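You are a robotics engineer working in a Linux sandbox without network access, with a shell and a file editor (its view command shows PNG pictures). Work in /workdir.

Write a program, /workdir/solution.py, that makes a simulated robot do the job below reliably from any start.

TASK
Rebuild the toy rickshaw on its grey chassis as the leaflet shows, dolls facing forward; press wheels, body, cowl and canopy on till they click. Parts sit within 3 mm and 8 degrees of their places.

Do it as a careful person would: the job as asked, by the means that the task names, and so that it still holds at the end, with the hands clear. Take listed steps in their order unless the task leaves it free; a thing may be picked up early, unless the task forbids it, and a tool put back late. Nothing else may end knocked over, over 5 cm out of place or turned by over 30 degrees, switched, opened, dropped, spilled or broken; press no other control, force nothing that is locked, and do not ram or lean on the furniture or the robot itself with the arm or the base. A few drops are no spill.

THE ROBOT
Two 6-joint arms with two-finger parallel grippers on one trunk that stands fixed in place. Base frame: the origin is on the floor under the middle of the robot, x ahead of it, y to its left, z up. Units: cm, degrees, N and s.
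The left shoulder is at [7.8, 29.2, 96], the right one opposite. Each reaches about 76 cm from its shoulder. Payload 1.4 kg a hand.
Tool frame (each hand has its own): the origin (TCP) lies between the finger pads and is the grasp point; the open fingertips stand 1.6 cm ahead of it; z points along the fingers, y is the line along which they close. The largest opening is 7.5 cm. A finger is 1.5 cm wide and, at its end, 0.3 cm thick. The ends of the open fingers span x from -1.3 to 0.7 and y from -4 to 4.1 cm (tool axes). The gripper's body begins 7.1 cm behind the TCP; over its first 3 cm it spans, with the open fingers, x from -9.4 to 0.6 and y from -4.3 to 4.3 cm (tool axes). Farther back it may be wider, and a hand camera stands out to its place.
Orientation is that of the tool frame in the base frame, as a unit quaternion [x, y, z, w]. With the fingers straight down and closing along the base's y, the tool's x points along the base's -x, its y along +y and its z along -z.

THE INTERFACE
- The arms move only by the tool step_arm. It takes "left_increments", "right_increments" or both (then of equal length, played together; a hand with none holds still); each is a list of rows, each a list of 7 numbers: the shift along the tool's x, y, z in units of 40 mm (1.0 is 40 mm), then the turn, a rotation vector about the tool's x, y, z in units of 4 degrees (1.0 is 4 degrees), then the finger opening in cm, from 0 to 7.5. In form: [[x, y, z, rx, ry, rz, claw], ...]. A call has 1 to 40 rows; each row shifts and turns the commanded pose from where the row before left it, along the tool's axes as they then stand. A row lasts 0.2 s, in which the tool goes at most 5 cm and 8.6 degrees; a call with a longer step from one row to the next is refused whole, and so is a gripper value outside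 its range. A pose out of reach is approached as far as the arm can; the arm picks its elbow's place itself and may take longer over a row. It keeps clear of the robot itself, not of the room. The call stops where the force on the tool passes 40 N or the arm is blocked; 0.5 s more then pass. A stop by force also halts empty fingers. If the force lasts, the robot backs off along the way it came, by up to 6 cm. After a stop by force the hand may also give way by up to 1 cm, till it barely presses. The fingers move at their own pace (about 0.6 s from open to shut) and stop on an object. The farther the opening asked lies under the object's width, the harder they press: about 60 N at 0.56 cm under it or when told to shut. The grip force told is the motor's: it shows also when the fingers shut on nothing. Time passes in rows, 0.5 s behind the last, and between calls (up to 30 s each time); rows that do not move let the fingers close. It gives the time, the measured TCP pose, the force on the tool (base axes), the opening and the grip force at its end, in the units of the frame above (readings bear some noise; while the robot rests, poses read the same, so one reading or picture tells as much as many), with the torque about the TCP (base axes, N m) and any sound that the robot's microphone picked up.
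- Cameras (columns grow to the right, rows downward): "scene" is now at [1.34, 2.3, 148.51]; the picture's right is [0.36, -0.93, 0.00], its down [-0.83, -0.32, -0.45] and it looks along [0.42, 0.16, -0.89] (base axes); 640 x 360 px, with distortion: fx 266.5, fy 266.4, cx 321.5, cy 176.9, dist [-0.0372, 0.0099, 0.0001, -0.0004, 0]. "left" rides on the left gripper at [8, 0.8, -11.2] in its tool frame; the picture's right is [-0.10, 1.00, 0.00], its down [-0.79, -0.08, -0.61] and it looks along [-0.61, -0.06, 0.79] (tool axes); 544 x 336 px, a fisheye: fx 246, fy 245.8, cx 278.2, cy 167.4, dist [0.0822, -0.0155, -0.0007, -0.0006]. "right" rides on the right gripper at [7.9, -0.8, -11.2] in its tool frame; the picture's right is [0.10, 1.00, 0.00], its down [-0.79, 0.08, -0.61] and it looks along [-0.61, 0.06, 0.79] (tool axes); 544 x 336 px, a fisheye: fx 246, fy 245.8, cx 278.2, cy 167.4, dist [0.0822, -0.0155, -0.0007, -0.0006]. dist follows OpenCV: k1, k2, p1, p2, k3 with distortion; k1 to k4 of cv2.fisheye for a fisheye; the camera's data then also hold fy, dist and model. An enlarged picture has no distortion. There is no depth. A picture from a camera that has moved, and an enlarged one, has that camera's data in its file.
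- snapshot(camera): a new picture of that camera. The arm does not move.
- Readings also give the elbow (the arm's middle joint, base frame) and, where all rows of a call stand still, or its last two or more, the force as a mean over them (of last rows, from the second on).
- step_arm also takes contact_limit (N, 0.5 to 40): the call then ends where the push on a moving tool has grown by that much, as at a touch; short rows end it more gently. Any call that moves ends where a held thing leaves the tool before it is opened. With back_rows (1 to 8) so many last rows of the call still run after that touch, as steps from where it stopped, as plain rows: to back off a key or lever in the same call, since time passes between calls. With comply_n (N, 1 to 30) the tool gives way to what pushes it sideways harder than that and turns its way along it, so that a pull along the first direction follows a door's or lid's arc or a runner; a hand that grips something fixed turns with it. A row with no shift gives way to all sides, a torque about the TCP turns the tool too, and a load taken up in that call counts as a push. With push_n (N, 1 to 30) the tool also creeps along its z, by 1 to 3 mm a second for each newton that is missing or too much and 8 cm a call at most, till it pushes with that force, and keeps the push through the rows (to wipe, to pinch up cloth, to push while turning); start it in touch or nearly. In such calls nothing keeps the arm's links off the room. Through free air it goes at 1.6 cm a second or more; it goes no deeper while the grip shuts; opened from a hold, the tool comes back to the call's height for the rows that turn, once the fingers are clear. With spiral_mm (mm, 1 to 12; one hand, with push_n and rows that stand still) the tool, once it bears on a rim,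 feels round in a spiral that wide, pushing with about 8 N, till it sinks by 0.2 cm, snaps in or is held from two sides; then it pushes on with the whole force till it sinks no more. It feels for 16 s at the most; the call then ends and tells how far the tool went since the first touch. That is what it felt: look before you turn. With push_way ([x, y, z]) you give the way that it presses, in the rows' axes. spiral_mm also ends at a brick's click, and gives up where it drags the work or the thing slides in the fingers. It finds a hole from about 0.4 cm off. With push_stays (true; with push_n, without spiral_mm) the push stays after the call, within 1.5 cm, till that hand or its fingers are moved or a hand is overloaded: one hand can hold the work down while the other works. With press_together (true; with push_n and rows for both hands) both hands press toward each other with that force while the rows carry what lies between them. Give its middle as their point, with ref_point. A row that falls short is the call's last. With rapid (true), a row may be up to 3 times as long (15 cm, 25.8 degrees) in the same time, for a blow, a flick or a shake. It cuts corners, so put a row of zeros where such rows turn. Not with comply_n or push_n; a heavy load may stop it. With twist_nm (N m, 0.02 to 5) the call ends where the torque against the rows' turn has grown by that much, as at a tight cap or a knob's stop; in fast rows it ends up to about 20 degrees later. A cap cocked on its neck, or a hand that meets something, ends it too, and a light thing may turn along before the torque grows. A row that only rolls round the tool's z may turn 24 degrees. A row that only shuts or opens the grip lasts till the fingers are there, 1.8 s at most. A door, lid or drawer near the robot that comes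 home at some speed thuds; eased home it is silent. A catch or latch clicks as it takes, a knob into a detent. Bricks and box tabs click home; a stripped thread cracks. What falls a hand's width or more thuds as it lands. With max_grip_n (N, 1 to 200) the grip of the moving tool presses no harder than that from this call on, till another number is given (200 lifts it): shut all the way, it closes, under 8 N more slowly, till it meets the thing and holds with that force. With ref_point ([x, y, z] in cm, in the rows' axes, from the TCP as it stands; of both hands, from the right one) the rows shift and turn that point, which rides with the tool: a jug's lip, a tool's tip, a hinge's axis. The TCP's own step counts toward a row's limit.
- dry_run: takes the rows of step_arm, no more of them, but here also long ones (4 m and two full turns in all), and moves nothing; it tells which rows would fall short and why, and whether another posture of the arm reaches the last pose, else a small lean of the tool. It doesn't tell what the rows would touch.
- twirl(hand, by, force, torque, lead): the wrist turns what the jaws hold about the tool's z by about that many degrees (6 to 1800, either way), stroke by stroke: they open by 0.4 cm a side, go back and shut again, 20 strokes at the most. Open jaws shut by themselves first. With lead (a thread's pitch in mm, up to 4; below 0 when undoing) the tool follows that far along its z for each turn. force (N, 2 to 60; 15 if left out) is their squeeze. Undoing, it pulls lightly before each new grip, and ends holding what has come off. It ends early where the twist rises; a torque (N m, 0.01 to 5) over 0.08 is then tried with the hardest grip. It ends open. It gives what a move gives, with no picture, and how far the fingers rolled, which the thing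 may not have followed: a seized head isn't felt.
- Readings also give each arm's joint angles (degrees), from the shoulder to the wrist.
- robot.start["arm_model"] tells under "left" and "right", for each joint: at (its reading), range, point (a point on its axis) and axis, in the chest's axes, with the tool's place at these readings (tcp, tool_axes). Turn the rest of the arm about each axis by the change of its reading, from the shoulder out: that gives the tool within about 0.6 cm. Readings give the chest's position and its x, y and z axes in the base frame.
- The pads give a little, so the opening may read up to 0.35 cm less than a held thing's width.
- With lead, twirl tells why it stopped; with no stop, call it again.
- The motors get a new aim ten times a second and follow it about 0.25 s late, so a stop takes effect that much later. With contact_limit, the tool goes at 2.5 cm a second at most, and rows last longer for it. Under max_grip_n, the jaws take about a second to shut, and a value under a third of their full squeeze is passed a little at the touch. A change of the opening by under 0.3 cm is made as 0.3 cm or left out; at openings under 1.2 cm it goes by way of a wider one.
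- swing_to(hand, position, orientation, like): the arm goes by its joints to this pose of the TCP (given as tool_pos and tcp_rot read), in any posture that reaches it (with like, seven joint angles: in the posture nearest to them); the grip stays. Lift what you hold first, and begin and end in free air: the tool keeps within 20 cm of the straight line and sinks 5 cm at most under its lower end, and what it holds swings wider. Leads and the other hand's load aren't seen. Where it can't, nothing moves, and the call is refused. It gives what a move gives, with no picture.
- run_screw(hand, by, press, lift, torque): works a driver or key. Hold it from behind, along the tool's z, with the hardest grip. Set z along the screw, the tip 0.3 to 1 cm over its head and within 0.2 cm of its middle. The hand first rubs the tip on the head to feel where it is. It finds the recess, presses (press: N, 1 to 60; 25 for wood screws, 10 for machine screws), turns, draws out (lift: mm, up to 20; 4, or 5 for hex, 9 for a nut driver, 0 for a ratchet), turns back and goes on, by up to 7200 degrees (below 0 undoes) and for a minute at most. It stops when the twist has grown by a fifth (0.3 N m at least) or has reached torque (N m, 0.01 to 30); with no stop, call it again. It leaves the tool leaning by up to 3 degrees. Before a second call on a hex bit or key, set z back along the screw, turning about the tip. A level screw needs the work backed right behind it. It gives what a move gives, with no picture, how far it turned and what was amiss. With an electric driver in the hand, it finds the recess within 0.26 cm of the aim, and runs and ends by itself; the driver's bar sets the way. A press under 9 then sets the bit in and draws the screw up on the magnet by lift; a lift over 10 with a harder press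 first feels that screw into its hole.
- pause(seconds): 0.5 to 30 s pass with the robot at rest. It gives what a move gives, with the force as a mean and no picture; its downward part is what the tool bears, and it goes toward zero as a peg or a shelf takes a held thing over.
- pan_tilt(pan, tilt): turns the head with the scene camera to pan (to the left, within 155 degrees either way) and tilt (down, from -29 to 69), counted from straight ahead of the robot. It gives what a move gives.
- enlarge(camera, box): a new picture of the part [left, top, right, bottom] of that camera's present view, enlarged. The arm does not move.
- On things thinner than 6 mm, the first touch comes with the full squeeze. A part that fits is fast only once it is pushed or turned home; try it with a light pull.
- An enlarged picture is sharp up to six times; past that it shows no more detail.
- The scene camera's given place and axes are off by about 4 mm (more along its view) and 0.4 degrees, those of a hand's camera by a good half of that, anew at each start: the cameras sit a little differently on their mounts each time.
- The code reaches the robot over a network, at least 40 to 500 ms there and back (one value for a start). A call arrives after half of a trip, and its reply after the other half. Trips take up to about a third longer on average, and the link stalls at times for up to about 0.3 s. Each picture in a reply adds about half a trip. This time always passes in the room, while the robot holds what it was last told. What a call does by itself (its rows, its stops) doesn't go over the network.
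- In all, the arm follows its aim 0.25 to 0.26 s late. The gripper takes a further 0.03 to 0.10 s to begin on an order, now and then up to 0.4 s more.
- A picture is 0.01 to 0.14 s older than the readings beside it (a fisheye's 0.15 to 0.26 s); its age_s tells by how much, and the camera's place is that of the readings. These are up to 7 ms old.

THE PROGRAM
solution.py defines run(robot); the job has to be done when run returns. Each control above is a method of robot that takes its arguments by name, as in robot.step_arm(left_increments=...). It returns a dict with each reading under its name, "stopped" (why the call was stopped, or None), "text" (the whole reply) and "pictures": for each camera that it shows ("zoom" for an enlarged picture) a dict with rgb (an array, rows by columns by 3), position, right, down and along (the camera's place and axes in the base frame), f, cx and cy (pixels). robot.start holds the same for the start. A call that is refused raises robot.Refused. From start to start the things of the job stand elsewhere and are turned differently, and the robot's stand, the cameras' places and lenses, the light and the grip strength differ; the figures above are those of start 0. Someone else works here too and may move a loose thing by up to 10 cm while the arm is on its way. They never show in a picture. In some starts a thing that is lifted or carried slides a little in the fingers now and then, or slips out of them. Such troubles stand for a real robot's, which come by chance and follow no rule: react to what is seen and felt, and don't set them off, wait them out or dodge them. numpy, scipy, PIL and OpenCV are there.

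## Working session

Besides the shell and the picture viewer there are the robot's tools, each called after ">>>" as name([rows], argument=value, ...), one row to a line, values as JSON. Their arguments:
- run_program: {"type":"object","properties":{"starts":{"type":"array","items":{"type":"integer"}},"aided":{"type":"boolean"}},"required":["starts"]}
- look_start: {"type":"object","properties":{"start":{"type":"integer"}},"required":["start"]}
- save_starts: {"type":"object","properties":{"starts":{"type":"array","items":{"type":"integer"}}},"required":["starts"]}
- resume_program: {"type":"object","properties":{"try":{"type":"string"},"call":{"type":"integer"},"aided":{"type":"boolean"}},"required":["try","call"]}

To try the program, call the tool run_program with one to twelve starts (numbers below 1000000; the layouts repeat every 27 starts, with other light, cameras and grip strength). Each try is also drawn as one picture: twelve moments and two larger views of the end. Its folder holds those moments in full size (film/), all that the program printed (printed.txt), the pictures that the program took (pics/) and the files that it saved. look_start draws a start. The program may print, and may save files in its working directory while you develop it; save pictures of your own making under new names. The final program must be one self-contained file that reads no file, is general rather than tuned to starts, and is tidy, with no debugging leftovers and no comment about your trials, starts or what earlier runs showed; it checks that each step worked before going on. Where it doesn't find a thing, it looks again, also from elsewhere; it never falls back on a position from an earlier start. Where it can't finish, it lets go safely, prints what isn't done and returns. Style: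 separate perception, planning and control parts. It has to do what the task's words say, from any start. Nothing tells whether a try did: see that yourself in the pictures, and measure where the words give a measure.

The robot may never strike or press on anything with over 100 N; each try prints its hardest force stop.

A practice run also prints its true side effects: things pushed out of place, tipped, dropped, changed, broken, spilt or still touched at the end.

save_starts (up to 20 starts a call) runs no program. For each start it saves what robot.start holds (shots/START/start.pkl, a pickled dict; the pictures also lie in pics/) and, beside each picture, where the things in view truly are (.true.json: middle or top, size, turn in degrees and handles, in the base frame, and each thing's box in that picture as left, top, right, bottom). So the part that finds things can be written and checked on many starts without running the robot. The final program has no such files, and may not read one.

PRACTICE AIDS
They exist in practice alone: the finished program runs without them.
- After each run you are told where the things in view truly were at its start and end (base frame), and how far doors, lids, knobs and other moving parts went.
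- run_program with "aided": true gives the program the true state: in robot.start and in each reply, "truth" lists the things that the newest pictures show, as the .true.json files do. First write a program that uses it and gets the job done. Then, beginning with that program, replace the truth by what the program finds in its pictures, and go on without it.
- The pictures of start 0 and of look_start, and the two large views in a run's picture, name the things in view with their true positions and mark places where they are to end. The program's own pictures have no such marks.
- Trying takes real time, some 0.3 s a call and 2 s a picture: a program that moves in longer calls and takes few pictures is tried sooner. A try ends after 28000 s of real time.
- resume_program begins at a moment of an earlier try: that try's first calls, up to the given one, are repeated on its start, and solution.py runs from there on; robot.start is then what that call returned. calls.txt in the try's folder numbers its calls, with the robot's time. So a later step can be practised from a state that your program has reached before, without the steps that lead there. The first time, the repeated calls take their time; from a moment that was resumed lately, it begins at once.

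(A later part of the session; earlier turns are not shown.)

```bash
cd /workdir; cat exp/fake.py | cut -c1-260
```

```text
"""kinematic stand-in for the robot: rows are followed exactly, no pictures"""
import sys,pickle,json,time
sys.path.insert(0,'/workdir/src'); sys.path.insert(0,'/workdir/exp')
from job import *
from scipy.spatial import Delaunay
np.set_printoptions(precision=2,suppress=True,linewidth=200)
NAMES={'rickshaw chassis':'chassis','rear bench':'bench','passenger doll':'passenger','driver seat':'seat','driver doll':'driver','handlebar':'handlebar','toy suitcase':'suitcase',
 'rickshaw wheel':'wheel','rear body':'body','front cowl':'cowl','rickshaw canopy':'canopy','white parts tray':'white','cream parts tray':'cream'}
def true_pose(t,shape):
    T=shift(*t['centre'])@turn('z',t['yaw'])
    if t['tilt']>60: T=T@turn('y',90)
    return T@shift(*-shape.middle)
def layout(s):
    T={}
    for c in ('left','right','scene'):
        for t in json.load(open(f'/workdir/shots/{s}/pics/000_{c}.true.json'))['things']: T[(t['name'],tuple(t['centre']))]=t
    T=list(T.values()); names=[t['name'] for t in T]; Z=list(layout(0)) if s else T
    def rel(a,b):
        A,B=[[t for t in Z if t['name']==n][0] for n in (a,b)]; mine=[t for t in T if t['name']==b][0]
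        c=apply(shift(*mine['centre'])@turn('z',mine['yaw']-B['yaw']),np.array(A['centre'])-B['centre']); T.append(dict(A,centre=c,yaw=A['yaw']+mine['yaw']-B['yaw']))
    if 'cream parts tray' not in names: rel('cream parts tray','rear body')
    if 'white parts tray' not in names: rel('white parts tray','front cowl')
    if names.count('rickshaw wheel')<4:
        T=[t for t in T if t['name']!='rickshaw wheel']; B=[t for t in Z if t['name']=='rear body'][0]; mine=[t for t in T if t['name']=='rear body'][0]
        for A in Z:
            if A['name']=='rickshaw wheel': T.append(dict(A,centre=apply(shift(*mine['centre'])@turn('z',mine['yaw']-B['yaw']),np.array(A['centre'])-B['centre'])))
    if 'handlebar' not in names: rel('handlebar','front cowl')
    return T
def inform(job,truth,cm=(.15,.15,.05),deg=(.3,.3,2),strip=12):
    rig=job.rig; wheels=list(job.wheels); trays=[]; rig.fences=[]
    for t in truth:
        n=NAMES.get(t['name'])
        if n is None: continue
        th=wheels.pop() if n=='wheel' else job.parts[n] if n in job.parts else Thing(rig,n,TRAY)
        if th.shape is TRAY: trays.append(th)
        th.place(rig.table,inv(rig.table.pose)@true_pose(t,th.shape),spread(cm,deg)); th.found=True
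        if n=='white': white=th
    back=max(23.8,*[apply(inv(white.pose),p.middle)[1]+9.65+2 for p in job.parts.values() if p.found and abs(apply(inv(white.pose),p.middle)[0])<18])
    L=Thing(rig,'leaflet',LEAFLET); L.place(rig.table,shift(z=-white.local[2,3])@white.local@shift(0,back,0)@turn('z',90),spread(0,0)); L.found=True
    for t in truth:
        if 'leaflet' in t['name']: L.place(rig.table,shift(*t['centre'][:2],0)@turn('z',t['yaw']+90),spread(0,0))
    rig.belief.tell(None,rig.table,shift(0,0,74),.02,1)
    g=GROUND
    c=np.vstack([apply(t.pose,[(a*20,b,0) for a in(-1,1) for b in(-11-strip,15)])[:,:2] for t in trays]); E=ConvexHull(c).equations
    rig.ground=np.minimum(-(g@E[:,:2].T+E[:,2]).max(-1),g[...,0]-16)
class Fake:
    def __init__(s,n):
        s.start=pickle.load(open(f'/workdir/shots/{n}/start.pkl','rb')); s.r=dict(s.start); s.Refused=KeyError; s.ch={k:Chain(s.start,k) for k in('left','right')}; s.clock=0; s.n=0; s.pics=0
        s.T={k:s.ch[k].pose(np.array(s.r[k+'_joint angles'])[JOINTS]) for k in s.ch}; s.want=0; s.push=0
    def pause(s,**a): return s.r
    def step_arm(s,**a):
        s.n+=1; s.r['heard']=None
        for k in s.ch:
            rows=a.get(k+'_increments')
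            if rows:
                for r in rows:
                    assert norm(np.array(r[:3]))*4<5 and norm(np.array(r[3:6]))*4<8.6 and 0<=r[6]<=7.5
                    s.T[k]=s.T[k]@pose(np.array(r[:3])*4,rot(np.radians(r[3:6])*4))
                    l=s.ch[k].leeway(s.ch[k].inverse(s.T[k]))
                    if l<-1: print('  !! leeway',k,round(l,1),s.ch[k].inverse(s.T[k]))
                h=[h for h in s.rig.hands if h.side==k][0]
                s.r[k+'_width']=r[6] if r[6]>0 else s.r[k+'_width'] if h.load else s.want-.09
                dt=.2*len(rows)+.6
            q=np.zeros(7); q[JOINTS]=s.ch[k].inverse(s.T[k])
            s.r.update({k+'_tool_pos':s.T[k][:3,3],k+'_tcp_rot':Rotation.from_matrix(s.T[k][:3,:3]).as_quat(),k+'_joint angles':q,k+'_contact_force':[0,0,0]})
        s.clock+=dt; s.r['stopped']=None; s.r['text']=''; return s.r
def fake_job(n,verbose=True,truth=None):
    robot=Fake(n); job=Job(robot); robot.rig=job.rig; inform(job,truth or layout(n)); W=job.worker; job.log=[]
    def measure(hand,things,*a,**k): robot.pics+=1; return [True]*len(things)
    job.eyes.measure=measure
    ci=W.close_in
    def close_in(thing,step): robot.want=step.width; ci(thing,step)
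    W.close_in=close_in
    def push_home(thing,seat,*a):
        h=thing.holder; h.move(seat.pose@inv(thing.local)); return True
    W.push_home=push_home
    for k in('take','put','hand_over'):
        def f(thing,step,k=k,g=getattr(W,k)):
            job.log.append(f'{k[0]}{step.hand.side[0].upper()}:{thing.name}')
            if verbose: print('  ',k,thing.name,step.hand.side,'w',step.width,'at',apply(step.grasp,(0,0,1)),'z',step.grasp[:3,2],'x',step.grasp[:3,0],'' if step.place is None else step.place[:3,3])
            return g(thing,step)
        setattr(W,k,f)
    return robot,job
def why(job,th):
    rig=job.rig; G=grasps_of(th.shape); G=G._replace(pose=th.free_spin()@G.pose)
    for h in rig.hands:
        c=visit_costs(h,th.shape,G,th.pose[None])[0]; ok=np.flatnonzero(np.isfinite(c)); print(' ',h.side,'reachable',len(ok),'of',len(c))
        if not len(ok): continue
        tools=th.pose@G.pose[ok]; sp=arm_spheres(h,tools,h.solve(tools)[0],G.width[ok]+SPARE)
        gaps={o.name:o.shape.gap(o.pose,sp) for o in rig.things if o.found and o is not th}; m=np.min(list(gaps.values()),0)
        for i in np.argsort(-m)[:6]: print('    w',G.width[ok[i]],'z',tools[i,:3,2],'x',tools[i,:3,0],f'c {c[ok[i]]+G.cost[ok[i]]:.1f}',{k:round(float(v[i]),2) for k,v in gaps.items() if v[i]<.7})
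if __name__=='__main__':
    for n in map(int,sys.argv[2:]):
        t0=time.time(); robot,job=fake_job(n,sys.argv[1]=='v'); job.choose_site(); err=''
        try:
            for w in WHEELS_AT: job.mount_wheel(w)
            job.station()
            for m in MOUNTS: job.mount(m)
            job.finish()
        except Trouble as e: err='TROUBLE '+str(e)
        print(n,job.rig.site[:2,3],round(heading(job.chassis.pose[:3,0])),f'mem {__import__("resource").getrusage(0).ru_maxrss//1000} cpu {time.time()-t0:.0f} sim {robot.clock:.0f} calls {robot.n} pics {robot.pics}',' '.join(job.log),err,flush=True)
```

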